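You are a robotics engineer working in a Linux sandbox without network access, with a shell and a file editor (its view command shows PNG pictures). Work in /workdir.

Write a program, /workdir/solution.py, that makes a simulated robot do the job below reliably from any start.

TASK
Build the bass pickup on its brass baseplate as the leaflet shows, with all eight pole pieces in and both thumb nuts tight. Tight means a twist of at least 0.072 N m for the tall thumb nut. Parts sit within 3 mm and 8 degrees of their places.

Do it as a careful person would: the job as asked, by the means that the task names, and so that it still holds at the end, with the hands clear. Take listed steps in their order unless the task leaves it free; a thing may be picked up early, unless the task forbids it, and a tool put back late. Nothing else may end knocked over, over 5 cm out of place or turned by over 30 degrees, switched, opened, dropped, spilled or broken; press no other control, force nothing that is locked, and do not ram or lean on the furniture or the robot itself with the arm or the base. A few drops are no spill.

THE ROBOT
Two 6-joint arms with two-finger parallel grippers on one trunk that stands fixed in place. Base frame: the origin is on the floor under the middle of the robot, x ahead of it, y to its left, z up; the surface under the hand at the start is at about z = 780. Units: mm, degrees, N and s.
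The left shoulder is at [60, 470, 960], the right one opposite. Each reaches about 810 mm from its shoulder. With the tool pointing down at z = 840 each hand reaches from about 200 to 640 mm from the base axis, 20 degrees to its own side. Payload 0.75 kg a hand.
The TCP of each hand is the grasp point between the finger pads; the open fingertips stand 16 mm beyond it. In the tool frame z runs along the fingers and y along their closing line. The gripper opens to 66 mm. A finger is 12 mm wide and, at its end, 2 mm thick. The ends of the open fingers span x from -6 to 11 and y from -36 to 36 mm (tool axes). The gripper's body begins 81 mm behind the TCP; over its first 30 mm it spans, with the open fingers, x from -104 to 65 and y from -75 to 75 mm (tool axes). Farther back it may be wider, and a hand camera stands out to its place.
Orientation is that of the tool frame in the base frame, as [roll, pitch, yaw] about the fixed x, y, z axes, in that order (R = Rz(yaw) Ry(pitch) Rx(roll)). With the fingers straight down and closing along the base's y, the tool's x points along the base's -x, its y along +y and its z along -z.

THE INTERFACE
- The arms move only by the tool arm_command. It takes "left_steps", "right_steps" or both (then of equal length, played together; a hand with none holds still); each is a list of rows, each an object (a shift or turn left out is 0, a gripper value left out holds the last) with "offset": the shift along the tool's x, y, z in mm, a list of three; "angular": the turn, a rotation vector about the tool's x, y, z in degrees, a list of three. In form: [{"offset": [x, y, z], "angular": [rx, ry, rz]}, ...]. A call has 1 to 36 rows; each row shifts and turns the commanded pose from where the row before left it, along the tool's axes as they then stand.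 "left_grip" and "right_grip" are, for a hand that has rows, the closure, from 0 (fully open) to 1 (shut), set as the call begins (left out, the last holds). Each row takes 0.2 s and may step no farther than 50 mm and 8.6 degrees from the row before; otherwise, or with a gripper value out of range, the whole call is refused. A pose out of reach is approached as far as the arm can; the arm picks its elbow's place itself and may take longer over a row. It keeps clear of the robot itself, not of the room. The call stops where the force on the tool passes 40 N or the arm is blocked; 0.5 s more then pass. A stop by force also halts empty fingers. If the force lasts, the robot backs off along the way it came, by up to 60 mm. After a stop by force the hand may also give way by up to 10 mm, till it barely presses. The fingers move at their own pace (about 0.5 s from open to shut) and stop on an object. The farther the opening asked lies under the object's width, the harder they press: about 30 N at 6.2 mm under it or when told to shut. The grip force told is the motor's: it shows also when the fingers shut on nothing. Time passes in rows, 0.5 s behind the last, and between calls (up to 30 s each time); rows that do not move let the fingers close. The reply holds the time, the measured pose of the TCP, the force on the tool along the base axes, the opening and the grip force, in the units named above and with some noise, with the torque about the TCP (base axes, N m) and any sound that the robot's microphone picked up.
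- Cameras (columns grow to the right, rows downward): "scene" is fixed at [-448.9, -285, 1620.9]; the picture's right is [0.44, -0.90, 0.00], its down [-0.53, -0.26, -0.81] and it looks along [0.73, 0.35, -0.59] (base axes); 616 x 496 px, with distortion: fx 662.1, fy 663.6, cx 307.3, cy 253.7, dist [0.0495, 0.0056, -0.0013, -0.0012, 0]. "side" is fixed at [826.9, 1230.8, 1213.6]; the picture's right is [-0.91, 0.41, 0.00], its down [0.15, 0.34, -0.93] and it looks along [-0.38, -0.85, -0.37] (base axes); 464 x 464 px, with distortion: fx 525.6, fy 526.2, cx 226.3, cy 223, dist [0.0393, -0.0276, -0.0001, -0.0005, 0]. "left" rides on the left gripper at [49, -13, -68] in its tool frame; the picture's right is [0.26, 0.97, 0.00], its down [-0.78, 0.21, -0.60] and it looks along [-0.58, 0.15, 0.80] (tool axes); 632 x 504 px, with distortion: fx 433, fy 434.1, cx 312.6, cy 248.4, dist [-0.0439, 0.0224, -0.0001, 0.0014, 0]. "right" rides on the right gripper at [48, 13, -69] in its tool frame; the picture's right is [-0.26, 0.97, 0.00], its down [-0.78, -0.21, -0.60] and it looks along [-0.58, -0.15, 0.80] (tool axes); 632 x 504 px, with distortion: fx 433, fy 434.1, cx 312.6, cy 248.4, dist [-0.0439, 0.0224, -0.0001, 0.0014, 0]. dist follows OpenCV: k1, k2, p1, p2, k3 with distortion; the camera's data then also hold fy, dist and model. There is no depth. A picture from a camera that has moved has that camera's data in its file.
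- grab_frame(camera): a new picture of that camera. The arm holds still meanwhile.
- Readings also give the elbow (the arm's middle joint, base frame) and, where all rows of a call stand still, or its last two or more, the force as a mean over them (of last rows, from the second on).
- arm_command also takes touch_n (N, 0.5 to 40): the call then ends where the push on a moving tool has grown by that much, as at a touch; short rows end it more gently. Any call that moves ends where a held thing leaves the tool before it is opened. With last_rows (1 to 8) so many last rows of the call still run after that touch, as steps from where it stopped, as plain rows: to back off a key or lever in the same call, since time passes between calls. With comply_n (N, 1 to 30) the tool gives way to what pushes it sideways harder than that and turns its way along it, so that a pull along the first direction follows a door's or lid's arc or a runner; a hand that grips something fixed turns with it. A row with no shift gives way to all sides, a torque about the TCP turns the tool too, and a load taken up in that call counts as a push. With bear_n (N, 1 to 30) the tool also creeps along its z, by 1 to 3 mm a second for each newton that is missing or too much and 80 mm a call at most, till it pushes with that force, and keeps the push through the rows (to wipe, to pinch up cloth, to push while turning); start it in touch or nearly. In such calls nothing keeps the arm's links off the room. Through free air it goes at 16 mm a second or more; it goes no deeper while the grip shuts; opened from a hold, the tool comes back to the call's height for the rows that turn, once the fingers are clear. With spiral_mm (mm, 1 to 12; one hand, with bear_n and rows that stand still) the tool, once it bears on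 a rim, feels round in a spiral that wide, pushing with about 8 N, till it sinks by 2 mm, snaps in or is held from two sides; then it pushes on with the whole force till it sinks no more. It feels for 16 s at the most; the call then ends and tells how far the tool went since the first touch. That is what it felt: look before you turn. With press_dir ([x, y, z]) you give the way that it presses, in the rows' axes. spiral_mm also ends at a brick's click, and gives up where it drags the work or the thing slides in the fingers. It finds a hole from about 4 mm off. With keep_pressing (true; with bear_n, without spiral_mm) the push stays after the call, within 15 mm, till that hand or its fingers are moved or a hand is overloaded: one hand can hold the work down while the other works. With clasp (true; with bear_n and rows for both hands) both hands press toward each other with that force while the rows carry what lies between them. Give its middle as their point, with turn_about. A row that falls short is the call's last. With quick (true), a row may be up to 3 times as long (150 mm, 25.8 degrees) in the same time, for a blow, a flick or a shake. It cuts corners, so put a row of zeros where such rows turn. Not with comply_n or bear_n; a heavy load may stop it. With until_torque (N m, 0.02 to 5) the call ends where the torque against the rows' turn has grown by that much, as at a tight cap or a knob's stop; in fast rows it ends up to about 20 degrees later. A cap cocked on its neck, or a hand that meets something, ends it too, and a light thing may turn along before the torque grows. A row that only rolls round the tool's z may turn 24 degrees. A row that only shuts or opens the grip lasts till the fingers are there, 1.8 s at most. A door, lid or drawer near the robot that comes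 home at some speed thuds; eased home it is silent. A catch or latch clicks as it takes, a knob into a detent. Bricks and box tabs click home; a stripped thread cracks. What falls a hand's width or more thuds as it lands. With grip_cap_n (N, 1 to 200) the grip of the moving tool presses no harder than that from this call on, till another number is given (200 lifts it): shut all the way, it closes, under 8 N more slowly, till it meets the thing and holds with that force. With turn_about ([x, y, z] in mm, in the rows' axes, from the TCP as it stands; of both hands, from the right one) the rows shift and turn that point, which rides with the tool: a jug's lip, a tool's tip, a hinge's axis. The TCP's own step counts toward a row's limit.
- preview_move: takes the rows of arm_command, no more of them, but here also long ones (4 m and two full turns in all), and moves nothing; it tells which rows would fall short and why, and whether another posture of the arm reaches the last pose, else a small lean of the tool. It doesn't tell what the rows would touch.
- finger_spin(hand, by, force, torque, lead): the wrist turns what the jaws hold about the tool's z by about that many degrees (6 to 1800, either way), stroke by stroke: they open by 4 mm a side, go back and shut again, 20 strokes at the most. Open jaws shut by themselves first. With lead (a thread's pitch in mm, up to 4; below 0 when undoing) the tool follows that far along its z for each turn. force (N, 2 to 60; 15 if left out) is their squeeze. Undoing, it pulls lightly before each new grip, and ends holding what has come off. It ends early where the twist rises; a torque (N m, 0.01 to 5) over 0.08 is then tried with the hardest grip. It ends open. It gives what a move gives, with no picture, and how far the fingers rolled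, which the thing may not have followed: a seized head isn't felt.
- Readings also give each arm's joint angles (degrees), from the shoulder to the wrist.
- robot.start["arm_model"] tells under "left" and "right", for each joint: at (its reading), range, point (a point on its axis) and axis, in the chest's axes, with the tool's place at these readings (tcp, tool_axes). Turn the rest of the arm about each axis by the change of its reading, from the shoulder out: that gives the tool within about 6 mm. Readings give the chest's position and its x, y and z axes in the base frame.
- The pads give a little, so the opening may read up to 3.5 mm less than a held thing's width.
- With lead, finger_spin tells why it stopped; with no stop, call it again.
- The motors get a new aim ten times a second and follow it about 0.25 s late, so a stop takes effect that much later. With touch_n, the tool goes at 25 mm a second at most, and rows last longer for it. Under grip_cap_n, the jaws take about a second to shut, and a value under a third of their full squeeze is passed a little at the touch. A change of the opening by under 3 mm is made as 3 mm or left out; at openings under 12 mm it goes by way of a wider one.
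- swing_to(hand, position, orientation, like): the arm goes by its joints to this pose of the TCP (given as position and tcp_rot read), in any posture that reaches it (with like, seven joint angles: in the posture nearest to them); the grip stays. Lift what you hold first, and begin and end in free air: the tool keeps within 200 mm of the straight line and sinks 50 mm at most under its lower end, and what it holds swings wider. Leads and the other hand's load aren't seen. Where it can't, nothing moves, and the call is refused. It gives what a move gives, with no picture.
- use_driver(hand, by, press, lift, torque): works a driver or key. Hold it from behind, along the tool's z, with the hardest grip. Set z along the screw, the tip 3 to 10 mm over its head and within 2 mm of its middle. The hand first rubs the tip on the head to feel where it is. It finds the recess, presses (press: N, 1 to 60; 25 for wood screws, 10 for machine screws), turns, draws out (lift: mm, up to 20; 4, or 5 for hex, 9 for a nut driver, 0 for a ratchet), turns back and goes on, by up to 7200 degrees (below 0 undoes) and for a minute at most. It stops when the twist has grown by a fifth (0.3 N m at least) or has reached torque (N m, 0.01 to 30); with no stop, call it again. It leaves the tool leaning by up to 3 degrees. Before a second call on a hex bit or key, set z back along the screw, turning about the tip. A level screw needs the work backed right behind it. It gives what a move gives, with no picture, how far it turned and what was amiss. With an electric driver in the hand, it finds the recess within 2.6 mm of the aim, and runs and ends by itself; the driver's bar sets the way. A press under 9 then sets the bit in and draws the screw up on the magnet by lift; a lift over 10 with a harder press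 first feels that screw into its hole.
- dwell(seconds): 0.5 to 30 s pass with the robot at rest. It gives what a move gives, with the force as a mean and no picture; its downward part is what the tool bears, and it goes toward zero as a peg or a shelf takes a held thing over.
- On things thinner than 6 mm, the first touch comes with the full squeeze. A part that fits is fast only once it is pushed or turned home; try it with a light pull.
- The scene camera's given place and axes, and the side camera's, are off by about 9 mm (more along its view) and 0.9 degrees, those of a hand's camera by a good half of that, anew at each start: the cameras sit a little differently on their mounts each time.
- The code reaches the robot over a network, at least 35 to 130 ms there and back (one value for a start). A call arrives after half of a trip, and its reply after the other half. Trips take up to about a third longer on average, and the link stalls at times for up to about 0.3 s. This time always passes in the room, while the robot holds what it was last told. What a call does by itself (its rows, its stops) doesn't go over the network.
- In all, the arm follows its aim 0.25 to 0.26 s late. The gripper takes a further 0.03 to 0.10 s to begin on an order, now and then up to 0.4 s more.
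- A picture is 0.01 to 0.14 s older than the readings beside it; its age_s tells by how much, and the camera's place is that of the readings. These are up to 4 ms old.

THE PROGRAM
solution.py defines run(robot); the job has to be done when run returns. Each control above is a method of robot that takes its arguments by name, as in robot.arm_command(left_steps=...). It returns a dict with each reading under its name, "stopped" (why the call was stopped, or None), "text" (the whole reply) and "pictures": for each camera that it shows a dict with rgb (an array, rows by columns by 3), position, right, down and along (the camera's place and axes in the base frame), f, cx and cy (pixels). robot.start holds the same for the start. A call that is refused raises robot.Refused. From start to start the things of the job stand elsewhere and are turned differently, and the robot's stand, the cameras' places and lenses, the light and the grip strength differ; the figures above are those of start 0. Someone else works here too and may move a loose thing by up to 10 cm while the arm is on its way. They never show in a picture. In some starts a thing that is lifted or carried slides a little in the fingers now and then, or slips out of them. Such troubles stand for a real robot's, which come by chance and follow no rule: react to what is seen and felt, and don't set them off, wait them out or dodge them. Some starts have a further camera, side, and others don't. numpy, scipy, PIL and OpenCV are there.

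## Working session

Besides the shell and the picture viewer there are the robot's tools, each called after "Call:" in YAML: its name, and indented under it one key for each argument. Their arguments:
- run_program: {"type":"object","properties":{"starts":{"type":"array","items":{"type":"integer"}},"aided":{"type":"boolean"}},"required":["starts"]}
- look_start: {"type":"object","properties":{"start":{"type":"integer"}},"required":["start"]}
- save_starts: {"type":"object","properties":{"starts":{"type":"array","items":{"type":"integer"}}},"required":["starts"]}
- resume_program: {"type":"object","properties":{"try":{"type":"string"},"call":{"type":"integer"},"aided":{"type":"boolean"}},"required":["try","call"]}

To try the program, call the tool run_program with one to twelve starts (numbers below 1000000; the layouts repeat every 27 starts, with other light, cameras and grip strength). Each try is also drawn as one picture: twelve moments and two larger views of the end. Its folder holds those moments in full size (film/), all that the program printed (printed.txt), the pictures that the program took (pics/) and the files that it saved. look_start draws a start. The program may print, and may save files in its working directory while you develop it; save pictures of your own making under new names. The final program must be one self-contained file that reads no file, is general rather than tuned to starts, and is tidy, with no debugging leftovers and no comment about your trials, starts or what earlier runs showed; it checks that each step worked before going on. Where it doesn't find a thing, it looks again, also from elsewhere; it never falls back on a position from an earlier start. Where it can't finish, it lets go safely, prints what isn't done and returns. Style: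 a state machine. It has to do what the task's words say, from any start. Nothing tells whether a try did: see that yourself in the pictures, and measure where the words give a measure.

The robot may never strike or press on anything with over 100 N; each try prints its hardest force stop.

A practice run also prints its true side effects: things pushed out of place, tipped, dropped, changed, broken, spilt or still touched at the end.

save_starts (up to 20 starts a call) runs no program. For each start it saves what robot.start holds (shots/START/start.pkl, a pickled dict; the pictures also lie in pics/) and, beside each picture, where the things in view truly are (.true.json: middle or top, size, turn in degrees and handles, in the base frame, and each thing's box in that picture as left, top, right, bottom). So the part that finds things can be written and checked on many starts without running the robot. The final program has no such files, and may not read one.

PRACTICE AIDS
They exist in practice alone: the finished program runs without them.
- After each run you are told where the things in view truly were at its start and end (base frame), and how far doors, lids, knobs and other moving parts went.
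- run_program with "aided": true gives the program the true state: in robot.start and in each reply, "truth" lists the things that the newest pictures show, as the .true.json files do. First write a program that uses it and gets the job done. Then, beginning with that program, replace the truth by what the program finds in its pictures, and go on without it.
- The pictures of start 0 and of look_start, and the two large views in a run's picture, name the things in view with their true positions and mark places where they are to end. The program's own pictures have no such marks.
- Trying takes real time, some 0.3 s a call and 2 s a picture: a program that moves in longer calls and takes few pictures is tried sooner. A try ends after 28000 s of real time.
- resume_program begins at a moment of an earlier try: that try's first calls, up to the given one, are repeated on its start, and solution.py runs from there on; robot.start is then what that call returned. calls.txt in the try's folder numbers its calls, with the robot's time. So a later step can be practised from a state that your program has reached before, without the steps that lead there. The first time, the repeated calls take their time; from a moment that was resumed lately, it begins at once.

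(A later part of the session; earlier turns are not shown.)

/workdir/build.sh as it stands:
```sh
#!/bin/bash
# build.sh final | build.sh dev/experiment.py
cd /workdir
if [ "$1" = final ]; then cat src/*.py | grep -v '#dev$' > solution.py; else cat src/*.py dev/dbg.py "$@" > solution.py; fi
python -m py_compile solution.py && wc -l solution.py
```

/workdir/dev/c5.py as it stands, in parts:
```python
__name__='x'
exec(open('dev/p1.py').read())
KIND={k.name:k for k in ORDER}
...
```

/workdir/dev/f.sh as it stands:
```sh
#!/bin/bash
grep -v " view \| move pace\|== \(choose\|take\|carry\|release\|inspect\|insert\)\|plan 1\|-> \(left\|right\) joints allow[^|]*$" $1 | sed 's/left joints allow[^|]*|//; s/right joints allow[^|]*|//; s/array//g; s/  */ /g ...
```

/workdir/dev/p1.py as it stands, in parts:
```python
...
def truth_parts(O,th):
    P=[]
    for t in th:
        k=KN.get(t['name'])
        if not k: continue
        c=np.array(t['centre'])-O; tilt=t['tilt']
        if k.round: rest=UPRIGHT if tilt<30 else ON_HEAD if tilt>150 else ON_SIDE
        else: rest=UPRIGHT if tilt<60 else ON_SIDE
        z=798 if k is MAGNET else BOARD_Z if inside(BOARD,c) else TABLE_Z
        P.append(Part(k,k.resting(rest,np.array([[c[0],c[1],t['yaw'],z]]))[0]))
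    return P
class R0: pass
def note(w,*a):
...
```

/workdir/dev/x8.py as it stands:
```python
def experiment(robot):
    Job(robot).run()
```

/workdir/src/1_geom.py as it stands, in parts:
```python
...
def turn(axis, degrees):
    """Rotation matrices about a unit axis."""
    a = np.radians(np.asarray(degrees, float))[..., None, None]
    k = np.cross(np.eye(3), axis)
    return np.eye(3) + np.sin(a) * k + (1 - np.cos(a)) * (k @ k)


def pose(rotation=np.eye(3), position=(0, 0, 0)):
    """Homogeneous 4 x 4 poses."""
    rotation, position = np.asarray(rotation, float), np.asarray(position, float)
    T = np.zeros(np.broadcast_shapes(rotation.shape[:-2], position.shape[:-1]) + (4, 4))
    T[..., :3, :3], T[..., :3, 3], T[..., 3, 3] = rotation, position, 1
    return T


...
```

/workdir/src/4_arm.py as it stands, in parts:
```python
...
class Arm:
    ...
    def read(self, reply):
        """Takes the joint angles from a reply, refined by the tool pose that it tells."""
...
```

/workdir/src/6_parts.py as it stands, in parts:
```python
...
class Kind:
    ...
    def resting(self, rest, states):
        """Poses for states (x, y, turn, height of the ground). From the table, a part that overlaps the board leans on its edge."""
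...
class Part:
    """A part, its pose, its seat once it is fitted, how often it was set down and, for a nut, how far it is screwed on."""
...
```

```bash
cd /workdir; python - <<'EOF'
s=open('dev/p1.py').read()
s=s.replace("        P.append(Part(k,k.resting(rest,np.array([[c[0],c[1],t['yaw'],z]]))[0]))\n","        P.append(Part(k,k.resting(rest,np.array([[c[0],c[1],t['yaw'],z]]))[0]))\n        if tilt<2 and not k.round: P[-1].T=pose(turn(Z,t['yaw']),[c[0],c[1],c[2]-k.middle[2]])\n")
open('dev/p1.py','w').write(s)
EOF
export OPENBLAS_NUM_THREADS=1; timeout 280 python -u dev/p1.py 26; ./build.sh dev/x8.py
```

```text
26 59s mL0/0 mL0/0 cL*32/32(w50 tip0 at[-21.  -4.  12.]) VR~20/24 tL~10/0 S:l/l3/s72/z16 S:l/l0/s36/z10 S:l/l0/s108/z16 S:l/l0/s36/z10
2208 solution.py
```

Call:
run_program:
  starts: [3,26,2,6]
  aided: true

```text
start 3: the program ran to its end; ended at 1700 s after 1184 calls; force stops 0; side effects: bp pole5 on the floor; picture: runs/018_start3/film.png
truly, at the start (base frame, mm): bar magnet middle [330.0, 115.0, 801.0], turned -90.0 degrees; pickup coil middle [430.0, 115.0, 798.0], turned -90.0 degrees; bar magnet middle [375.0, 115.0, 801.0], turned -90.0 degrees; pickup coil middle [501.0, 164.0, 798.0], turned 106.0 degrees; pole piece middle [531.0, -123.0, 785.0], turned -87.0 degrees; pole piece middle [347.0, -99.0, 802.0], turned 53.0 degrees; pole piece middle [287.0, -322.0, 790.0], turned 95.0 degrees; pole piece middle [289.0, -232.0, 790.0], turned -59.0 degrees; pole piece middle [371.0, 26.0, 802.0], turned -2.0 degrees; pole piece middle [542.0, 60.0, 785.0], turned 88.0 degrees; pole piece middle [332.0, 44.0, 802.0], turned -176.0 degrees; pole piece middle [422.0, -302.0, 802.0], turned 29.0 degrees; pickup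 cover middle [470.0, -255.0, 804.0], turned -90.0 degrees; tall thumb nut middle [534.0, -182.0, 788.0], turned -85.0 degrees; tall thumb nut middle [322.0, -15.0, 801.0], turned 90.0 degrees; pickup work board middle [410.0, -70.0, 789.0], turned -90.0 degrees
truly, at the end (base frame, mm): bar magnet middle [441.0, -71.0, 801.0], turned -91.0 degrees; pickup coil middle [389.0, -67.0, 804.0], turned 89.0 degrees; bar magnet middle [418.0, -70.0, 799.0], turned -91.0 degrees; pickup coil middle [440.0, -71.0, 811.0], turned 89.0 degrees; pole piece middle [440.0, -42.0, 814.0], turned -166.0 degrees; pole piece middle [369.0, -84.0, 797.0], turned -71.0 degrees; pole piece middle [440.0, -61.0, 814.0], turned 105.0 degrees; pole piece middle [440.0, -80.0, 814.0], turned 14.0 degrees; pole piece middle [355.0, -36.0, 797.0], turned 166.0 degrees; pole piece middle [229.0, -184.0, 5.0], turned -170.0 degrees; pole piece middle [439.0, -99.0, 814.0], turned 164.0 degrees; pole piece middle [379.0, -14.0, 797.0], turned -61.0 degrees; pickup cover middle [429.0, -69.0, 808.0], turned -92.0 degrees; tall thumb nut middle [431.0, -6.0, 812.0], turned 101.0 degrees; tall thumb nut middle [428.0, -134.0, 811.0], turned -145.0 degrees; pickup leaflet middle [407.0, 474.0, 913.0], turned -95.0 degrees
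truly, parts that move: guitar blend knob turns from 0 (shut) to 300 (open) degrees: 300 at the start, 300 to 300 on the way, 300 at the end
[536] setback in insert: something is in the way of the right hand
[570] setback in insert: something is in the way of the right hand
[605] setback in insert: something is in the way of the right hand
[640] setback in insert: something is in the way of the right hand
[933] setback in run_down: the hand has strayed from the thumb nut
[957] setback in run_down: the hand has strayed from the thumb nut
[974] setback in run_down: the hand has strayed from the thumb nut
[989] setback in run_down: the hand has strayed from the thumb nut
[1015] setback in run_down: the hand has strayed from the thumb nut
[1038] setback in run_down: the hand has strayed from the thumb nut
[1053] setback in run_down: the hand has strayed from the thumb nut
[1078] setback in run_down: the hand has strayed from the thumb nut
[1099] setback in run_down: the hand has strayed from the thumb nut
[1120] setback in run_down: the hand has strayed from the thumb nut
[1137] setback in run_down: the hand has strayed from the thumb nut
[1154] setback in run_down: the hand has strayed from the thumb nut
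[1183] setback in run_down: the hand has strayed from the thumb nut
[1184] Not done: a thumb nut not tight
calls 1184 t 1700 cpu 178 wall 5166

start 26: the program ran to its end; ended at 1267 s after 892 calls; force stops 0; side effects: none; picture: runs/018_start26/film.png
truly, at the start (base frame, mm): bar magnet middle [380.0, 315.0, 801.0], turned -90.0 degrees; pickup coil middle [493.0, 263.0, 798.0], turned -162.0 degrees; bar magnet middle [425.0, 315.0, 801.0], turned -90.0 degrees; pickup coil middle [582.0, 271.0, 786.0], turned 88.0 degrees; pole piece middle [418.0, 248.0, 802.0], turned 89.0 degrees; pole piece middle [412.0, 22.0, 802.0], turned -25.0 degrees; pole piece middle [382.0, 198.0, 802.0], turned -33.0 degrees; pole piece middle [520.0, 1.0, 802.0], turned 94.0 degrees; pole piece middle [394.0, -148.0, 790.0], turned 64.0 degrees; pole piece middle [529.0, 117.0, 802.0], turned -6.0 degrees; pole piece middle [341.0, -62.0, 790.0], turned 5.0 degrees; pole piece middle [340.0, 82.0, 790.0], turned 151.0 degrees; pickup cover middle [577.0, -101.0, 803.0], turned 42.0 degrees; tall thumb nut middle [332.0, 374.0, 788.0], turned -174.0 degrees; tall thumb nut middle [467.0, 19.0, 801.0], turned -60.0 degrees; pickup work board middle [460.0, 130.0, 789.0], turned -90.0 degrees
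truly, at the end (base frame, mm): bar magnet middle [469.0, 130.0, 798.0], turned -90.0 degrees; pickup coil middle [469.0, 131.0, 808.0], turned 90.0 degrees; bar magnet middle [491.0, 130.0, 798.0], turned -90.0 degrees; pickup coil middle [491.0, 130.0, 808.0], turned -90.0 degrees; pole piece middle [491.0, 158.0, 812.0], turned 54.0 degrees; pole piece middle [468.0, 159.0, 812.0], turned 55.0 degrees; pole piece middle [491.0, 121.0, 812.0], turned -66.0 degrees; pole piece middle [491.0, 102.0, 812.0], turned 95.0 degrees; pole piece middle [468.0, 140.0, 812.0], turned -145.0 degrees; pole piece middle [491.0, 139.0, 812.0], turned -40.0 degrees; pole piece middle [468.0, 102.0, 812.0], turned 70.0 degrees; pole piece middle [468.0, 121.0, 812.0], turned 111.0 degrees; pickup cover middle [479.0, 130.0, 807.0], turned 90.0 degrees; tall thumb nut middle [480.0, 66.0, 810.0], turned 16.0 degrees; tall thumb nut middle [480.0, 194.0, 810.0], turned -16.0 degrees; pickup leaflet middle [424.0, 669.0, 913.0], turned -90.0 degrees
truly, parts that move: guitar blend knob turns from 0 (shut) to 300 (open) degrees: 300 at the start, 300 to 300 on the way, 300 at the end
[736] setback in run_down: the hand has strayed from the thumb nut
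[790] setback in run_down: the hand has strayed from the thumb nut
[807] setback in run_down: the hand has strayed from the thumb nut
[830] setback in run_down: the hand has strayed from the thumb nut
[892] The pickup is built and both thumb nuts are tight.
calls 892 t 1267 cpu 141 wall 3367

start 2: the program ran to its end; ended at 1115 s after 783 calls; force stops 0; side effects: none; picture: runs/018_start2/film.png
truly, at the start (base frame, mm): bar magnet middle [380.0, 365.0, 801.0], turned -90.0 degrees; pickup coil middle [480.0, 365.0, 798.0], turned -90.0 degrees; bar magnet middle [425.0, 365.0, 801.0], turned -90.0 degrees; pickup coil middle [563.0, 397.0, 798.0], turned -51.0 degrees; pole piece middle [356.0, -36.0, 802.0], turned 32.0 degrees; pole piece middle [379.0, 154.0, 802.0], turned -104.0 degrees; pole piece middle [367.0, 253.0, 802.0], turned 0.0 degrees; pole piece middle [342.0, 259.0, 790.0], turned 25.0 degrees; pole piece middle [361.0, 226.0, 802.0], turned -145.0 degrees; pole piece middle [355.0, -64.0, 802.0], turned 72.0 degrees; pole piece middle [356.0, 170.0, 802.0], turned 0.0 degrees; pole piece middle [342.0, 20.0, 790.0], turned 18.0 degrees; pickup cover middle [562.0, -24.0, 804.0], turned 103.0 degrees; tall thumb nut middle [359.0, 78.0, 801.0], turned 0.0 degrees; tall thumb nut middle [421.0, -113.0, 788.0], turned -103.0 degrees; pickup work board middle [460.0, 180.0, 789.0], turned -90.0 degrees
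truly, at the end (base frame, mm): bar magnet middle [468.0, 180.0, 798.0], turned -90.0 degrees; pickup coil middle [468.0, 181.0, 808.0], turned -90.0 degrees; bar magnet middle [491.0, 180.0, 798.0], turned -90.0 degrees; pickup coil middle [491.0, 181.0, 808.0], turned -90.0 degrees; pole piece middle [491.0, 209.0, 812.0], turned 44.0 degrees; pole piece middle [468.0, 152.0, 812.0], turned -98.0 degrees; pole piece middle [491.0, 190.0, 812.0], turned -16.0 degrees; pole piece middle [468.0, 209.0, 812.0], turned -15.0 degrees; pole piece middle [490.0, 152.0, 812.0], turned -138.0 degrees; pole piece middle [468.0, 190.0, 812.0], turned 75.0 degrees; pole piece middle [490.0, 171.0, 812.0], turned 5.0 degrees; pole piece middle [468.0, 171.0, 812.0], turned -24.0 degrees; pickup cover middle [479.0, 180.0, 807.0], turned -90.0 degrees; tall thumb nut middle [480.0, 244.0, 810.0], turned -156.0 degrees; tall thumb nut middle [479.0, 116.0, 810.0], turned 147.0 degrees; practice fretboard middle [375.0, -600.0, 790.0], turned -88.0 degrees
truly, parts that move: guitar blend knob turns from 0 (shut) to 300 (open) degrees: 300 at the start, 300 to 300 on the way, 300 at the end
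[783] The pickup is built and both thumb nuts are tight.
calls 783 t 1115 cpu 144 wall 3097

start 6: the program ran to its end; ended at 1445 s after 917 calls; force stops 0; side effects: none; picture: runs/018_start6/film.png
truly, at the start (base frame, mm): bar magnet middle [330.0, 115.0, 801.0], turned -90.0 degrees; pickup coil middle [372.0, -179.0, 798.0], turned 0.0 degrees; bar magnet middle [375.0, 115.0, 801.0], turned -90.0 degrees; pickup coil middle [437.0, 143.0, 798.0], turned -62.0 degrees; pole piece middle [423.0, -328.0, 802.0], turned -166.0 degrees; pole piece middle [410.0, 31.0, 802.0], turned 113.0 degrees; pole piece middle [530.0, -10.0, 790.0], turned 117.0 degrees; pole piece middle [310.0, -44.0, 802.0], turned 51.0 degrees; pole piece middle [278.0, -277.0, 785.0], turned 89.0 degrees; pole piece middle [304.0, 32.0, 802.0], turned -123.0 degrees; pole piece middle [481.0, 34.0, 802.0], turned 31.0 degrees; pole piece middle [442.0, -256.0, 802.0], turned 66.0 degrees; pickup cover middle [526.0, -191.0, 802.0], turned 85.0 degrees; tall thumb nut middle [316.0, -88.0, 800.0], turned -85.0 degrees; tall thumb nut middle [439.0, -202.0, 800.0], turned -178.0 degrees; pickup work board middle [410.0, -70.0, 789.0], turned -90.0 degrees
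truly, at the end (base frame, mm): bar magnet middle [419.0, -70.0, 798.0], turned 90.0 degrees; pickup coil middle [418.0, -71.0, 808.0], turned 90.0 degrees; bar magnet middle [441.0, -70.0, 798.0], turned -90.0 degrees; pickup coil middle [441.0, -71.0, 808.0], turned 90.0 degrees; pole piece middle [441.0, -99.0, 812.0], turned -135.0 degrees; pole piece middle [441.0, -43.0, 812.0], turned 105.0 degrees; pole piece middle [419.0, -99.0, 812.0], turned 45.0 degrees; pole piece middle [418.0, -80.0, 812.0], turned 46.0 degrees; pole piece middle [441.0, -62.0, 812.0], turned 135.0 degrees; pole piece middle [418.0, -61.0, 812.0], turned -169.0 degrees; pole piece middle [418.0, -42.0, 812.0], turned 43.0 degrees; pole piece middle [441.0, -81.0, 812.0], turned 106.0 degrees; pickup cover middle [429.0, -70.0, 807.0], turned 90.0 degrees; tall thumb nut middle [430.0, -7.0, 810.0], turned 161.0 degrees; tall thumb nut middle [430.0, -135.0, 810.0], turned -62.0 degrees; pickup leaflet middle [403.0, 453.0, 913.0], turned -88.0 degrees
[175] setback in insert: the magnet does not go in
[826] setback in run_down: the hand has strayed from the thumb nut
[917] The pickup is built and both thumb nuts are tight.
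calls 917 t 1445 cpu 167 wall 3975
```

```bash
cd /workdir; dev/f.sh runs/018_start3/log.txt 190 | grep -v "home \|down [0-9]\|stroke\| take \[" | awk -F'[][]' '$2<=480' | cut -c1-190
```

```text
[0] 0s == survey
[4] 5s route 0.2 0.0 21 21
[5] 8s route 0.2 0.0 21 21
[7] 16s route 0.2 0.0 21 21
[9] 18s route 0.2 0.0 21 21
[11] 21s route 0.2 0.0 21 21
[13] 26s route 0.2 0.0 21 21
[15] 28s route 0.2 0.0 21 21
[17] 31s route 0.2 0.0 21 21
[18] 35s route 0.2 0.0 21 21
[20] 41s route 0.2 0.0 21 21
[22] 45s route 0.2 0.0 21 21
[24] 50s route 0.2 0.0 21 21
[26] 53s route 0.2 0.0 21 21
[28] 56s stock {}
[28] 56s == approach magnet [-100.21 184.84 801.96] right seat 1 lean 24 open 12.0/24.0 cpu 39
[28] 56s route 0.2 0.0 21 21
[30] 90s seen magnet [-100.21 184.84 801.96] [ 0.14 -0.16 -0.03] 0 deg 0.80/125
[41] 101s held magnet [ 0.14 -0.04 0.62 0.1 -0.57 -0.35] 0.84/79 F[ 1.4 3. -6. ] gap 10.8 g 24.4
[41] 101s put seat 1 [ 11.5 0. 795. ] up [0. 0. 1.] lean 24 open 23.8 drop 0.0
[41] 101s route 0.2 0.0 21 21
[43] 104s held magnet [-0.12 0.1 0.23 -0.15 -0.05 -0.41] 0.78/79 F[10.1 8.5 -2.7] gap 10.8 g 24.5
[57] 134s  {'bear_n': 6, 'spiral_mm': 2.5, 'press_dir': [0.399, -0.01, 0.917]} -> the right tool went since the first touch: [1.0, 0.4, -2.6] | head pan, tilt: [-5.3, 58.8]
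[58] 134s held magnet [-0.34 -0.13 -0.19 0.02 -0.49 0.2 ] 0.93/70 F[5.7 5.4 8.9] gap 10.8 g 24.0
[58] 134s felt 0.1 [-1.03 -1.94 -0.1 -0.71 0.33 -0.09] F[5.7 5.4 8.9] gap 10.8 g 24.0
[61] 139s route 0.2 0.0 21 21
[63] 142s route 0.2 0.0 21 21
[65] 147s cant 0.81 0.61 0.50 2
[65] 147s seated magnet 1 [ 0.68 0.76 0.85 0.19 -0.28 -0.04] 0.81/296 first 0.81 truth (([ 22., 1., 798.]), -90.0, 0)
[65] 147s == approach magnet [-55.14 184.82 801.98] right seat 0 lean 24 open 12.0/24.0 cpu 42
[65] 147s route 0.2 0.0 21 21
[67] 151s seen magnet [-55.14 184.82 801.98] [-0.02 0.02 -0.07] 0 deg 0.89/163
[78] 162s held magnet [ 0.3 -0.15 -0.02 0.09 0.56 -0.12] 0.78/78 F[ 1.7 1. -5.2] gap 10.8 g 24.3
[78] 162s put seat 0 [-11.5 0. 795. ] up [0. 0. 1.] lean 25 open 23.8 drop 0.0
[78] 162s route 0.2 0.0 21 21
[80] 165s held magnet [ 0.05 -0.01 0.14 -0.08 0.44 -0.02] 0.79/77 F[ 9.4 6.8 -2.3] gap 10.8 g 24.1
[96] 182s route 0.2 0.0 21 21
[98] 185s route 0.2 0.0 21 21
[100] 192s cant 0.83 0.68 0.71 2
[100] 192s seated magnet 0 [ 0.32 -0.65 0.45 0.08 -0.38 -0.54] 0.83/318 first 0.83 truth (([ -1., 0., 798.]), -91.0, 0)
[100] 192s == approach coil [ -0.04 185.03 799.31] left seat 0 lean 24 open 22.0/34.0 cpu 45
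[100] 192s route 0.2 0.0 21 21
[101] 196s route 0.2 16.0 21 21
[103] 202s seen coil [ -0.04 185.03 799.31] [ 0.3 -0.08 -0.07] 0 deg 0.99/127
[114] 212s held coil [-0.41 -0.05 0.37 0.27 -0.6 0.04] 0.83/119 F[ 2.3 -1.4 -4.5] gap 21.2 g 23.4
[114] 212s put seat 0 [-11.5 0. 802. ] up [0. 0. 1.] lean 23 open 34.2 drop 0.0
[114] 212s route 0.2 2.0 21 21
[116] 219s held coil [-0.17 0.02 0.16 0.07 0.02 0.03] 0.83/119 F[ 0.9 -1.4 2.5] gap 21.2 g 23.9
[131] 235s seated coil 0 [ 0.52 -0.97 0.38 -0.4 0.5 0.08] 0.98/147 first 0.98 truth (([ -1., 0., 808.]), 90.0, 0)
[131] 235s == approach coil [ 71.14 234.11 799.3 ] left seat None makeshift lean 20 open 23.9/30.9 cpu 48
[131] 235s route 0.2 0.0 21 16
[133] 239s seen coil [ 71.14 234.11 799.3 ] [ 0.15 -0.08 -0. ] 0 deg 0.78/147
[148] 254s held coil slid [-0.49 0.08 1.58 -5.9 -2.24 -2.51] 0.77/116 F[ 0.8 -1.2 -5.7] gap 21.6 g 24.2
[148] 254s put seat None [-15. 150. 792.] up [0. 0. 1.] lean 17 open 34.6 drop 0.0
[148] 254s route 0.2 0.0 8 21
[150] 257s held coil [-0.03 -0.03 -0.05 -0.06 0.02 0.01] 0.77/115 F[-2.2 3.4 -3.5] gap 21.6 g 23.9
[150] 257s == set_down
[160] 269s seen coil [-15. 150. 798.5] [0.74 1.21 0.01] 1 deg 0.78/139
[160] 269s == approach coil [-14.26 151.21 798.51] right seat 1 lean 24 open 22.0/34.0 cpu 52
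[160] 269s route 0.2 16.0 21 21
[161] 275s route 0.2 0.0 21 21
[163] 282s seen coil [-14.26 151.21 798.51] [0.27 0.43 0.08] 0 deg 0.96/207
[174] 292s held coil [ 0.14 0.08 -0.55 0.9 -0.25 -0.41] 0.91/158 F[ 2.8 3. -5.7] gap 20.7 g 24.4
[174] 292s put seat 1 [ 11.5 0. 802. ] up [0. 0. 1.] lean 24 open 33.7 drop 1.5
[174] 292s route 0.2 0.0 21 21
[176] 295s held coil [-0.21 -0.22 0.54 -1.2 -0.34 0.24] 0.91/158 F[ 9.7 9. -3.6] gap 20.7 g 24.2
[199] 318s seated coil 1 [ 0.15 0.81 0.04 0.51 -0.96 -0.17] 0.99/206 first 0.99 truth (([ 21., 0., 808.]), 90.0, 0)
[199] 318s == approach pole piece [ -7.96 -232.1 802.25] right seat 3 lean 0 open 9.5/21.5 cpu 65
[199] 318s route 0.2 0.0 21 21
[201] 332s seen pole piece [ -7.96 -232.1 802.25] [0.25 0.09 0. ] 0 deg 0.63/76
[212] 343s held pole piece [-0.57 -0.17 -0.37 0.05 -0.26 0. ] 0.79/24 F[ 0.8 0.4 -5.7] gap 8.3 g 24.0
[212] 343s put seat 3 [-11.5 28.5 802. ] up [0. 0. 1.] lean 0 open 21.3 drop 1.5
[212] 343s route 0.2 0.0 15 21
[214] 347s held pole piece [-0. -0.01 -0.05 0.1 -0.19 0. ] 0.75/24 F[ -9.2 -11.1 -0.6] gap 8.3 g 24.5
[214] 347s hole [-0.03 -0.17] 0.76/180
[234] 367s seated pole piece 3 [ 0.2 -0.11 0.08 0.15 0.15 -0. ] 0.77/48 first 0.77 truth (([ -1., 28., 812.]), 48.0, 0)
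[234] 367s == approach pole piece [-83.09 -29.08 802.25] right seat 0 lean 0 open 9.5/21.5 cpu 77
[234] 367s route 0.2 0.0 21 21
[236] 380s seen pole piece [-83.09 -29.08 802.25] [ 0.34 0.28 -0.01] 0 deg 0.76/75
[247] 390s held pole piece [-0.58 -0.22 -0.27 0.21 -0.15 -0. ] 0.86/22 F[ 1.4 2. -5. ] gap 8.1 g 23.8
[247] 390s put seat 0 [-11.5 -28.5 802. ] up [0. 0. 1.] lean 0 open 21.1 drop 0.0
[247] 390s route 0.2 0.0 21 21
[249] 394s held pole piece [-0.02 0.02 -0.07 0.13 -0.03 -0. ] 0.82/22 F[-7.3 -8.3 -0.2] gap 8.1 g 23.9
[249] 394s hole [ 0.61 -0.92] 0.60/104
[266] 410s seated pole piece 0 [-0.97 -0.05 -0.04 0.1 -0.2 0. ] 0.83/48 first 0.83 truth (([ -2., -29., 812.]), 100.0, 0)
[266] 410s == approach pole piece [-141.28 -162.21 790.22] right seat 5 lean 0 open 9.5/21.5 cpu 89
[266] 410s route 0.2 0.0 21 21
[268] 424s seen pole piece [-141.28 -162.21 790.22] [ 0.32 0.19 -0.01] 0 deg 0.65/75
[279] 434s held pole piece [-0.4 -0.13 -0.06 0.46 -0.09 0.01] 0.80/25 F[ 0.7 1.1 -6. ] gap 8.3 g 23.8
[279] 434s put seat 5 [ 11.5 -9.5 802. ] up [0. 0. 1.] lean 0 open 21.3 drop 0.8
[279] 434s route 0.2 0.0 21 21
[281] 438s held pole piece [-0.06 0.02 -0.1 0.22 -0.16 -0. ] 0.80/25 F[-8.9 -9.3 -0.2] gap 8.3 g 24.3
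[281] 438s hole [0.75 0.02] 0.96/140
[306] 463s seated pole piece 5 [-0.55 -0.04 0.01 0.1 0.26 0. ] 0.88/48 first 0.88 truth (([ 22., -10., 812.]), 12.0, 0)
[306] 463s == approach pole piece [-143.14 -252. 790.04] right seat 6 lean 0 open 9.5/21.5 cpu 100
[306] 463s route 0.2 0.0 21 21
[308] 475s seen pole piece [-143.14 -252. 790.04] [ 0.23 0.01 -0.01] 0 deg 0.68/75
[319] 486s held pole piece [-0.38 -0.17 -0.48 -0.06 0.02 0.01] 0.62/21 F[ 0.8 -0.1 -5.7] gap 8.1 g 24.1
[319] 486s put seat 6 [ 11.5 9.5 802. ] up [0. 0. 1.] lean 0 open 21.1 drop 1.5
[319] 486s route 0.2 0.0 21 21
[321] 490s held pole piece [ 0.01 0.06 -0.04 -0.03 -0.11 0. ] 0.71/21 F[ -9.6 -11.4 -0.6] gap 8.1 g 24.3
[321] 490s hole [0.84 0.12] 0.67/144
[333] 501s seated pole piece 6 [-0.92 0.19 0.08 0.05 -0.16 -0. ] 0.56/48 first 0.56 truth (([ 22., 10., 812.]), 114.0, 0)
[333] 501s == approach pole piece [-98.15 114.05 802.28] right seat 4 lean 10 open 9.5/21.5 cpu 110
[333] 501s route 0.2 0.0 21 21
[335] 511s seen pole piece [-98.15 114.05 802.28] [ 0.29 -0.36 -0.03] 0 deg 0.76/76
[346] 522s held pole piece slid [-1.07 -0.02 -1.24 0.18 -0.08 -0.05] 0.81/26 F[ 1.7 3.9 -4.9] gap 8.1 g 24.0
[346] 522s put seat 4 [ 11.5 -28.5 802. ] up [0. 0. 1.] lean 10 open 21.1 drop 2.3
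[346] 522s route 0.2 0.0 21 21
[348] 525s held pole piece [ 0.02 0.09 0.07 0.26 0.05 -0.06] 0.81/26 F[ 8.6 9.3 -1.7] gap 8.1 g 24.6
[348] 525s hole [0.19 1. ] 0.63/188
[358] 535s seated pole piece 4 [ 1.1 -0.37 0.06 0.35 0.2 -0. ] 0.81/48 first 0.81 truth (([ 22., -28., 812.]), 166.0, 0)
[358] 535s == approach pole piece [-59.07 95.96 802.24] right seat 2 lean 10 open 9.5/21.5 cpu 116
[358] 535s route 0.2 0.0 21 21
[360] 541s seen pole piece [-59.07 95.96 802.24] [ 0.16 -0. -0.03] 0 deg 0.75/76
[371] 552s held pole piece [ 0.1 0.05 0.11 0.1 -0.07 -0.03] 0.81/21 F[ 1. 1.5 -5.8] gap 8.1 g 24.0
[371] 552s put seat 2 [-11.5 9.5 802. ] up [0. 0. 1.] lean 10 open 21.1 drop 3.8
[371] 552s route 0.2 0.0 21 21
[373] 555s held pole piece [-0.01 0. 0.01 0.12 -0.03 -0.02] 0.80/20 F[ 9.2 10.4 -2.2] gap 8.1 g 23.9
[373] 555s hole [ 0.56 -0.92] 0.45/176
[391] 573s seated pole piece 2 [ 0.74 0.35 0.14 -0.1 -0.08 -0. ] 0.77/48 first 0.77 truth (([ -1., 9., 812.]), -17.0, 0)
[391] 573s == approach pole piece [112.05 130.05 784.9 ] left seat 1 lean 40 open 9.5/21.5 cpu 118
[391] 573s route 0.2 0.0 21 21
[392] 578s route 0.2 22.0 21 21
[394] 584s seen pole piece [112.05 130.05 784.9 ] [ 0.62 -0.05 0.01] 0 deg 0.81/72
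[409] 599s held pole piece slid [-1.33 0.59 6.83 -0.19 28.04 -0.12] 0.82/40 F[ 1.5 -0.9 -5.7] gap 8.1 g 23.9
[409] 599s put seat 1 [-11.5 -9.5 802. ] up [0. 0. 1.] lean 22 open 21.1 drop 0.0
[409] 599s route 0.2 7.0 -5 21
[411] 605s held pole piece [-0.02 0.08 0.2 -0.03 -0.17 -0.01] 0.79/39 F[-2.2 1.6 2. ] gap 8.1 g 24.8
[411] 605s hole [ 1.03 -0.89] 0.84/68
[422] 617s seated pole piece 1 [ 0.79 0.29 0.03 -0.21 0.11 0. ] 0.60/48 first 0.60 truth (([ 4., -15., 819.]), -131.0, 101)
[422] 617s == approach pole piece [101.72 -53.55 784.97] right seat None makeshift lean 27 open 9.5/16.5 cpu 125
[422] 617s route 0.2 11.0 21 21
[423] 628s route 0.2 0.0 21 21
[425] 632s seen pole piece [101.72 -53.55 784.97] [ 0.43 0.21 -0.01] 0 deg 0.83/48
[440] 647s held pole piece [-0.33 -0.01 -0.37 -0.03 0.27 -0.05] 0.73/44 F[ 0.9 1.3 -6.5] gap 7.8 g 24.0
[440] 647s put seat None [-60.98 -26.98 796.79] up [0. 1. 0.] lean 25 open 20.8 drop 0.0
[440] 647s route 0.2 14.0 11 19
[442] 653s held pole piece [ 0.24 0.04 -0.04 0.01 0.24 0.04] 0.83/46 F[-6.7 -5.2 1.5] gap 8.1 g 23.3
[442] 653s == set_down
[454] 665s seen pole piece [-55. -35. 796.79] [-0.09 -0.04 -0.02] 0 deg 0.72/80
[454] 665s == approach pole piece [-55.09 -35.04 796.77] right seat 7 lean 40 open 9.5/21.5 cpu 130
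[454] 665s route 0.2 4.0 15 21
[456] 670s seen pole piece [-55.09 -35.04 796.77] [ 0.79 -0.54 -0.01] 0 deg 0.81/77
[467] 681s held pole piece [-0.13 -0.2 0.01 0.06 -0.11 -0.06] 0.83/36 F[ 2.3 4.4 -6. ] gap 8.1 g 24.1
[467] 681s put seat 7 [ 11.5 28.5 802. ] up [0. 0. 1.] lean 49 open 21.1 drop 3.8
[467] 681s route 0.2 2.0 20 21
[469] 687s held pole piece [ 0.04 -0.08 -0.03 -0. -0.06 -0. ] 0.81/36 F[1. 2. 2.9] gap 8.1 g 24.2
[469] 687s hole [0.13 0.75] 0.32/73
```

```bash
cd /workdir; dev/f.sh runs/018_start3/log.txt 190 | grep -v "route" | awk -F'[][]' '$2>=391 && $2<=422' ; echo ...;  dev/f.sh runs/018_start3/log.txt 170 | grep -v "route\|home \|down [0-9]\|stroke\| take \[" | awk -F'[][]' '$2>=469 && $2<=900'
```

```text
[391] 573s seated pole piece 2 [ 0.74 0.35 0.14 -0.1 -0.08 -0. ] 0.77/48 first 0.77 truth (([ -1., 9., 812.]), -17.0, 0)
[391] 573s == approach pole piece [112.05 130.05 784.9 ] left seat 1 lean 40 open 9.5/21.5 cpu 118
[394] 584s seen pole piece [112.05 130.05 784.9 ] [ 0.62 -0.05 0.01] 0 deg 0.81/72
[398] 589s home [-1.2 -1.43 -0.3 ] [-0.35 -0.02 0.11] lead [-0. -0. 0.] off 1.82
[402] 593s home [-0.23 0.72 -0.46] [ 0.09 -0.14 0.23] lead [-0. -0. 0.] off 0.86
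[406] 596s take [-0.12 0.62 -1.26 0.2 -0.11 0.18] F[-5.7 5.8 3.1] gap 21.2 g 0.0
[409] 599s held pole piece slid [-1.33 0.59 6.83 -0.19 28.04 -0.12] 0.82/40 F[ 1.5 -0.9 -5.7] gap 8.1 g 23.9
[409] 599s put seat 1 [-11.5 -9.5 802. ] up [0. 0. 1.] lean 22 open 21.1 drop 0.0
[411] 605s held pole piece [-0.02 0.08 0.2 -0.03 -0.17 -0.01] 0.79/39 F[-2.2 1.6 2. ] gap 8.1 g 24.8
[411] 605s hole [ 1.03 -0.89] 0.84/68
[415] 610s home [-0.08 -0.16 -0.96] [ 0.27 0. -0.08] lead [0.23 0.16 0. ] off 0.18
[416] 610s down 10.2 [ 0.29 -1.76 -10.22 0.19 -0.08 0.01] F[ 2.2 -2.3 2.8] gap 8.1 g 23.6
[417] 611s down 6.8 [-0.51 -0.97 -6.77 0.4 0.04 -0.1 ] F[-4.1 6.3 6.9] gap 8.1 g 24.5
[418] 612s down 6.2 [-0.98 0.14 -6.25 0.72 0.12 -0.1 ] F[-6.1 8.2 9.6] gap 8.3 g 23.9
[422] 617s seated pole piece 1 [ 0.79 0.29 0.03 -0.21 0.11 0. ] 0.60/48 first 0.60 truth (([ 4., -15., 819.]), -131.0, 101)
[422] 617s == approach pole piece [101.72 -53.55 784.97] right seat None makeshift lean 27 open 9.5/16.5 cpu 125
...
[469] 687s held pole piece [ 0.04 -0.08 -0.03 -0. -0.06 -0. ] 0.81/36 F[1. 2. 2.9] gap 8.1 g 24.2
[469] 687s hole [0.13 0.75] 0.32/73
[494] 712s seated pole piece 7 [ 0.89 -0.23 0.48 0.16 0.2 -0. ] 0.59/44 first 0.59 truth (([ 23., 29., 812.]), -153.0, 0)
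[494] 712s == approach cover [ 40.09 -184.84 804.55] right seat 0 lean 0 open 52.0/64.0 cpu 132
[496] 717s seen cover [ 40.09 -184.84 804.55] [ 0.21 0.14 -0.12] 0 deg 0.73/199
[507] 728s held cover [ 0.32 0.11 -0.84 -0.24 -0.28 -0.14] 0.60/181 F[ 1.3 1. -5.6] gap 50.4 g 24.1
[507] 728s put seat 0 [ 0. 0. 795.] up [0. 0. 1.] lean 0 open 63.4 drop 0.0
[509] 732s held cover [ 0.01 -0.02 0.04 0.11 -0. 0.02] 0.65/181 F[-6.7 -7.6 0. ] gap 50.4 g 24.2
[524] 763s  {'bear_n': 6, 'spiral_mm': 2.5, 'press_dir': [-0.004, 0.007, 1.0]} -> the right tool went since the first touch: [0.0, 0.1, -1.9] | head pan, tilt: [-5.3, 58.
[525] 763s held cover [ 0. 0.06 -0.7 -1.01 0.35 0.09] 0.63/182 F[4.8 7.5 8.4] gap 50.6 g 24.6
[525] 763s felt 16.7 [ 0.78 -0.43 -16.71 -0.3 -0.91 -0. ] F[4.8 7.5 8.4] gap 50.6 g 24.6
[527] 766s held cover [ 0.04 0.01 -0.01 -0.23 0.04 -0. ] 0.60/182 F[ 4.4 4.1 -4.1] gap 50.6 g 23.6
[536] 775s PRINT setback in insert: something is in the way of the right hand
[536] 775s == recover
[538] 777s held cover [ 0.13 0.03 -0.38 -0.68 0.56 -0.13] 0.62/182 F[ 2.1 2.2 -4.8] gap 50.6 g 23.7
[538] 777s put seat None [-85. -25. 792.] up [0. 0. 1.] lean 2 open 63.6 drop 0.0
[540] 781s held cover [ 0.03 0.01 -0.08 0.07 0.07 0.12] 0.60/182 F[0.1 0.8 2.4] gap 50.6 g 24.0
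[540] 781s == set_down
[551] 792s seen cover [-85. -25. 803.75] [-2.3 1.37 0.14] 0 deg 0.72/203
[551] 792s == approach cover [-87.3 -23.63 803.89] right seat 0 lean 0 open 52.0/64.0 cpu 137
[553] 794s seen cover [-87.3 -23.63 803.89] [ 0.11 -0.11 -0.01] 0 deg 0.72/198
[564] 805s held cover [ 0.21 0.09 -0.36 0.31 -0.25 -0.01] 0.59/184 F[ 0.5 2. -4.4] gap 50.4 g 23.8
[564] 805s put seat 0 [ 0. 0. 795.] up [0. 0. 1.] lean 1 open 63.4 drop 0.0
[566] 807s held cover [-0.04 0.01 0.04 -0.16 -0.03 -0.09] 0.62/184 F[-7.7 -8.6 0.1] gap 50.4 g 24.4
[570] 812s PRINT setback in insert: something is in the way of the right hand
[570] 812s == recover
[572] 814s held cover [ 0.13 0.04 -0.85 -1.49 0.59 -0.26] 0.66/185 F[ 4.9 5.8 -4.1] gap 50.6 g 23.8
[572] 814s put seat None [ 15. -185. 792.] up [0. 0. 1.] lean 1 open 63.6 drop 0.0
[574] 818s held cover [ 0.12 0.14 -0.2 -0.63 0.15 -0.02] 0.59/185 F[ 9.1 5.9 -2.9] gap 50.6 g 24.5
[574] 818s == set_down
[586] 830s seen cover [ 15. -185. 803.75] [-0.46 0.71 0.17] 0 deg 0.68/205
[586] 830s == approach cover [ 14.54 -184.29 803.92] right seat 0 lean 0 open 52.0/64.0 cpu 142
[588] 832s seen cover [ 14.54 -184.29 803.92] [ 0.05 -0.12 0.03] 0 deg 0.68/168
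[599] 843s held cover [ 0.32 0.05 -0.51 -0.1 -0.48 -0.3 ] 0.53/154 F[ 0.9 2.1 -6. ] gap 50.4 g 23.5
[599] 843s put seat 0 [ 0. 0. 795.] up [0. 0. 1.] lean 1 open 63.4 drop 0.0
[601] 846s held cover [ 0.33 0.14 -0.24 0.11 -0.05 0.07] 0.61/152 F[-8.5 -9.7 0.7] gap 50.4 g 23.9
[605] 851s PRINT setback in insert: something is in the way of the right hand
[605] 851s == recover
[607] 852s held cover [ 0. -0. -0.46 -0.77 0.62 0.08] 0.66/154 F[ 2.2 3.7 -6. ] gap 50.6 g 24.1
[607] 852s put seat None [-85. -30. 792.] up [0. 0. 1.] lean 1 open 63.6 drop 0.0
[609] 856s held cover [ 0.07 0.05 -0.06 -0.15 0.1 -0.01] 0.63/154 F[0.9 1.3 1.8] gap 50.6 g 24.3
[609] 856s == set_down
[621] 868s seen cover [-85. -30. 803.75] [0.61 0.43 0.16] 0 deg 0.67/172
[621] 868s == approach cover [-84.39 -29.57 803.91] right seat 0 lean 8 open 52.0/64.0 cpu 146
[623] 870s seen cover [-84.39 -29.57 803.91] [-0. 0.36 0.02] 0 deg 0.71/201
[634] 880s held cover [-0.31 0.17 -1. -0.1 -0.36 0.44] 0.55/186 F[ 0.6 1.6 -6. ] gap 50.4 g 24.1
[634] 880s put seat 0 [ 0. 0. 795.] up [0. 0. 1.] lean 9 open 63.4 drop 0.0
[636] 883s held cover [-0.02 -0. 0.02 -0.04 -0.17 -0.11] 0.65/186 F[-2.2 -3.2 1.8] gap 50.4 g 23.9
[640] 888s PRINT setback in insert: something is in the way of the right hand
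[640] 888s == recover
[642] 890s held cover [ 0.19 0.04 -0.6 -1.17 0.3 -0.31] 0.65/187 F[ 3.2 3.2 -4.6] gap 50.6 g 23.9
[642] 890s put seat None [-90. -30. 792.] up [0. 0. 1.] lean 9 open 63.6 drop 0.0
[644] 894s held cover [ 0.02 0.02 -0.07 -0.06 0.08 0.07] 0.59/187 F[0. 0.7 2.3] gap 50.6 g 24.2
[644] 894s == set_down
[655] 904s seen cover [-90. -30. 803.75] [-0.18 0.8 0.2 ] 0 deg 0.68/200
[655] 904s == approach cover [-90.18 -29.2 803.95] right seat 0 lean 0 open 52.0/64.0 cpu 151
[657] 906s seen cover [-90.18 -29.2 803.95] [ 0.16 -0.08 -0.02] 0 deg 0.74/196
[668] 918s held cover [ 0.26 0.19 -1.2 -0.26 -0.23 0.18] 0.59/182 F[ 0.9 0.6 -5.9] gap 50.4 g 24.0
[668] 918s put seat 0 [ 0. 0. 795.] up [0. 0. 1.] lean 1 open 63.4 drop 0.0
[670] 921s held cover [ 0.05 0.03 -0.04 -0.21 0. -0.08] 0.65/182 F[-4. -4.6 0.7] gap 50.4 g 23.8
[677] 944s  {'bear_n': 6, 'spiral_mm': 2.5, 'press_dir': [-0.004, 0.015, 1.0]} -> the right tool went since the first touch: [0.6, 0.8, -3.4] | head pan, tilt: [-5.3, 58.
[678] 944s held cover [ 0.05 0.02 -0.37 -0.37 0.54 -0.1 ] 0.65/182 F[ 8. 5.5 11.4] gap 50.6 g 24.2
[678] 944s felt 12.7 [ -2.27 -0.86 -12.73 0.47 0.49 -0.54] F[ 8. 5.5 11.4] gap 50.6 g 24.2
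[679] 961s  {'bear_n': 6, 'spiral_mm': 2.5, 'press_dir': [-0.006, 0.023, 1.0]} -> the right tool went since the first touch: [-0.1, 0.3, -1.5] | head pan, tilt: [-5.3, 58
[680] 961s held cover [ 0.07 0.04 -0.26 -0.21 0.31 0.04] 0.62/182 F[-10.2 -12.9 10.1] gap 50.6 g 24.0
[680] 961s felt 11.4 [ -1.94 -0.83 -11.45 1.29 -0.45 -0.18] F[-10.2 -12.9 10.1] gap 50.6 g 24.0
[682] 964s held cover [ 0.05 0.01 -0.04 -0.01 0.03 0.02] 0.63/182 F[ 2.3 1.8 -4.9] gap 50.6 g 24.1
[694] 992s  {'bear_n': 6, 'spiral_mm': 3.0, 'press_dir': [0.007, 0.021, 1.0]} -> the right tool went since the first touch: [0.1, 0.4, -2.0] | head pan, tilt: [-5.3, 58.8
[695] 992s held cover [ 0.08 -0.05 -0.19 -0.03 1.86 0.17] 0.62/183 F[13.1 9.3 8.8] gap 50.6 g 23.3
[695] 992s felt 11.3 [ -2.68 -1.13 -11.31 1.51 1.67 -1.08] F[13.1 9.3 8.8] gap 50.6 g 23.3
[697] 995s held cover [-0.02 0.04 0.02 -0.2 0.09 -0.04] 0.59/183 F[ 8.9 10.9 -2.7] gap 50.6 g 24.1
[710] 1024s  {'bear_n': 6, 'spiral_mm': 3.5, 'press_dir': [0.044, 0.033, 0.998]} -> the right tool went since the first touch: [-2.0, -0.3, -4.4] | head pan, tilt: [-5.3,
[711] 1024s held cover [ 0.11 -0.01 -0.52 -0.21 0.39 -0.3 ] 0.61/184 F[4.1 1.4 3.5] gap 50.6 g 23.6
[711] 1024s felt 9.2 [ 0.87 -0.59 -9.23 0.61 0.6 0.58] F[4.1 1.4 3.5] gap 50.6 g 23.6
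[712] 1042s  {'bear_n': 6, 'spiral_mm': 3.5, 'press_dir': [0.038, 0.036, 0.999]} -> the right tool went since the first touch: [1.3, -1.2, -1.7] | head pan, tilt: [-5.3, 
[713] 1042s held cover [ 0.09 0.03 -0.93 0.11 -0.42 -0.1 ] 0.80/145 F[-7.3 -7.4 8.7] gap 50.6 g 24.0
[713] 1042s felt 0.5 [-0.11 0.43 -0.54 -0.19 0.15 0.4 ] F[-7.3 -7.4 8.7] gap 50.6 g 24.0
[716] 1046s seated cover 0 [ 0.13 0.61 0.24 0.48 0.12 -0.1 ] 0.70/174 first 0.70 truth (([ 10., 0., 807.]), -90.0, 0)
[716] 1046s == approach thumb nut [-108.16 54.89 801.21] right seat 0 lean 40 open 16.8/28.8 cpu 157
[719] 1051s seen thumb nut [-108.16 54.89 801.21] [ 2.89 1.69 -0.04] 0 deg 0.90/84
[730] 1061s held thumb nut [ 0.24 0.18 0.28 -0.04 0.11 -0.07] 0.84/50 F[ 1.8 3. -6.3] gap 15.9 g 23.7
[730] 1061s put seat 0 [ 0. -64. 803.3] up [0. 0. 1.] lean 50 open 28.9 drop 0.0
[732] 1068s held thumb nut slid [0.83 0.06 0.14 0.16 3.5 0.37] 0.95/57 F[-2.5 -1. 2. ] gap 15.9 g 24.0
[748] 1084s seated thumb nut 0 [-0.82 0.63 0.45 0.35 -0.04 0. ] 0.89/84 first 0.89 truth (([ 10., -64., 815.]), -93.0, 0)
[748] 1084s == align
[758] 1098s == run_down
[760] 1101s  {'until_torque': 0.1} -> head pan, tilt: [-5.3, 58.8]
[762] 1106s  {'until_torque': 0.1} -> head pan, tilt: [-5.3, 58.8]
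[764] 1110s  {'until_torque': 0.1} -> head pan, tilt: [-5.3, 58.8]
[766] 1114s  {'until_torque': 0.1} -> head pan, tilt: [-5.3, 58.8]
[768] 1118s  {'until_torque': 0.1} -> head pan, tilt: [-5.3, 58.8]
[771] 1123s  {'until_torque': 0.1} -> head pan, tilt: [-5.3, 58.8]
[773] 1128s  {'until_torque': 0.1} -> head pan, tilt: [-5.3, 58.8]
[775] 1132s  {'until_torque': 0.1} -> head pan, tilt: [-5.3, 58.8]
[777] 1137s  {'until_torque': 0.1} -> head pan, tilt: [-5.3, 58.8]
[779] 1141s  {'until_torque': 0.1} -> head pan, tilt: [-5.3, 58.8]
[781] 1145s  {'until_torque': 0.1} -> head pan, tilt: [-5.3, 58.8]
[784] 1150s  {'until_torque': 0.1} -> head pan, tilt: [-5.3, 58.8]
[786] 1155s  {'until_torque': 0.1} -> head pan, tilt: [-5.3, 58.8]
[788] 1159s  {'until_torque': 0.1} -> head pan, tilt: [-5.3, 58.8]
[790] 1164s  {'until_torque': 0.1} -> head pan, tilt: [-5.3, 58.8]
[792] 1168s  {'until_torque': 0.1} -> head pan, tilt: [-5.3, 58.8]
[794] 1172s  {'until_torque': 0.1} -> head pan, tilt: [-5.3, 58.8]
[797] 1177s  {'until_torque': 0.1} -> head pan, tilt: [-5.3, 58.8]
[799] 1181s  {'until_torque': 0.1} -> head pan, tilt: [-5.3, 58.8]
[801] 1186s  {'until_torque': 0.1} -> head pan, tilt: [-5.3, 58.8]
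[803] 1190s  {'until_torque': 0.1} -> head pan, tilt: [-5.3, 58.8] | stopped in row 4 (right hand): the torque grew by the amount asked; 
[803] 1190s == let_go
[805] 1192s == align
[824] 1211s == tighten
[860] 1254s tight True 2319 0.177
[860] 1254s == let_go
[862] 1258s plan 2 12.2
[862] 1258s == approach thumb nut [ 104.26 -111.38 789.02] right seat None lean 21 open 16.8/28.8 cpu 163
[864] 1263s seen thumb nut [ 104.26 -111.38 789.02] [1.22 0. 0.03] 0 deg 0.90/86
[875] 1274s held thumb nut [ 0.21 0.1 -0.19 0.04 -0.01 0.06] 0.87/55 F[ 1.7 1.1 -5.8] gap 16.6 g 23.6
[875] 1274s put seat None [ -5.03 -184. 800.98] up [0. 1. 0.] lean 18 open 29.6 drop 0.0
[877] 1278s held thumb nut [ 0.19 0.09 -0.33 -0.03 -0.07 -0.16] 0.93/55 F[ 6.7 2.9 -4.5] gap 16.6 g 24.5
[877] 1278s == set_down
[883] 1284s down -0.4 [ 1. -0.35 0.43 -0.07 -0.01 -0.02] F[0.3 0.1 5.1] gap 16.1 g 24.5
[886] 1286s seen thumb nut [ -5. -195. 800.98] [-0.62 -0.09 0.01] 0 deg 0.83/93
[886] 1286s == approach thumb nut [ -5.62 -195.09 800.99] right seat 1 lean 53 open 16.8/28.8 cpu 165
[888] 1290s seen thumb nut [ -5.62 -195.09 800.99] [-0.04 0.49 -0.04] 0 deg 0.90/84
[899] 1300s held thumb nut [-0.08 0.09 -0.55 0.39 -0.32 0.28] 0.82/56 F[ 1.4 -0.5 -6.3] gap 16.6 g 24.7
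[899] 1300s put seat 1 [ 0. 64. 803.3] up [0. 0. 1.] lean 38 open 29.6 drop 0.0
```

```bash
cd /workdir; cat dev/h2.py; cat dev/tr.py; OPENBLAS_NUM_THREADS=1 python dev/h2.py 018s3:394,409,411,422
```

```text
exec(open('dev/load.py').read())
KIND={k.name:k for k in ORDER}
ims=[]
for a in sys.argv[1:]:
    run,cs=a.split(':'); run=run.replace('s','_start')
    V={e[1]:e[2] for e in getlog(run) if e[0]=='view'}; H={e[1]:e for e in getlog(run) if e[0] in('held','seen')}
    for c in map(int,cs.split(',')):
        v=getview(run,V[c]); e=H[c]; k=KIND[e[2].replace(' slid','')]
        T=v.T@inverse(v.mount)@e[4] if e[0]=='held' else e[4]
        r=int(1.5*k.radius*v.focal[0]/v.depth(k.centre(T)))+4
        ims+=[draw(v,[],150/r,(k.centre(T),r))[:298,:298],draw(v,[(k.shape,T)],150/r,(k.centre(T),r))[:298,:298]]
mont(ims,6,'v/a.png',298)
exec(open('dev/load.py').read())
# truth near the plate at given calls: run call call ...
run=sys.argv[1].replace('s','_start'); O,_=things(int(run.split('start')[1])%27 if int(run.split('start')[1])>39 else int(run.split('start')[1]))
TR=[e for e in getlog(run) if e[0]=='truth']
for c in map(int,sys.argv[2:]):
    e=min(TR,key=lambda e:abs(e[1]-c)); print(e[1],*['%s%s y%.0f t%.0f |'%(t['name'].split()[-1][:3]+t['name'][:2],(np.array(t['centre'])-O).astype(int).tolist(),t['yaw'],t['tilt']) for t in e[2] if abs(t['centre'][0]-O[0])<45 and abs(t['centre'][1]-O[1])<85])
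```

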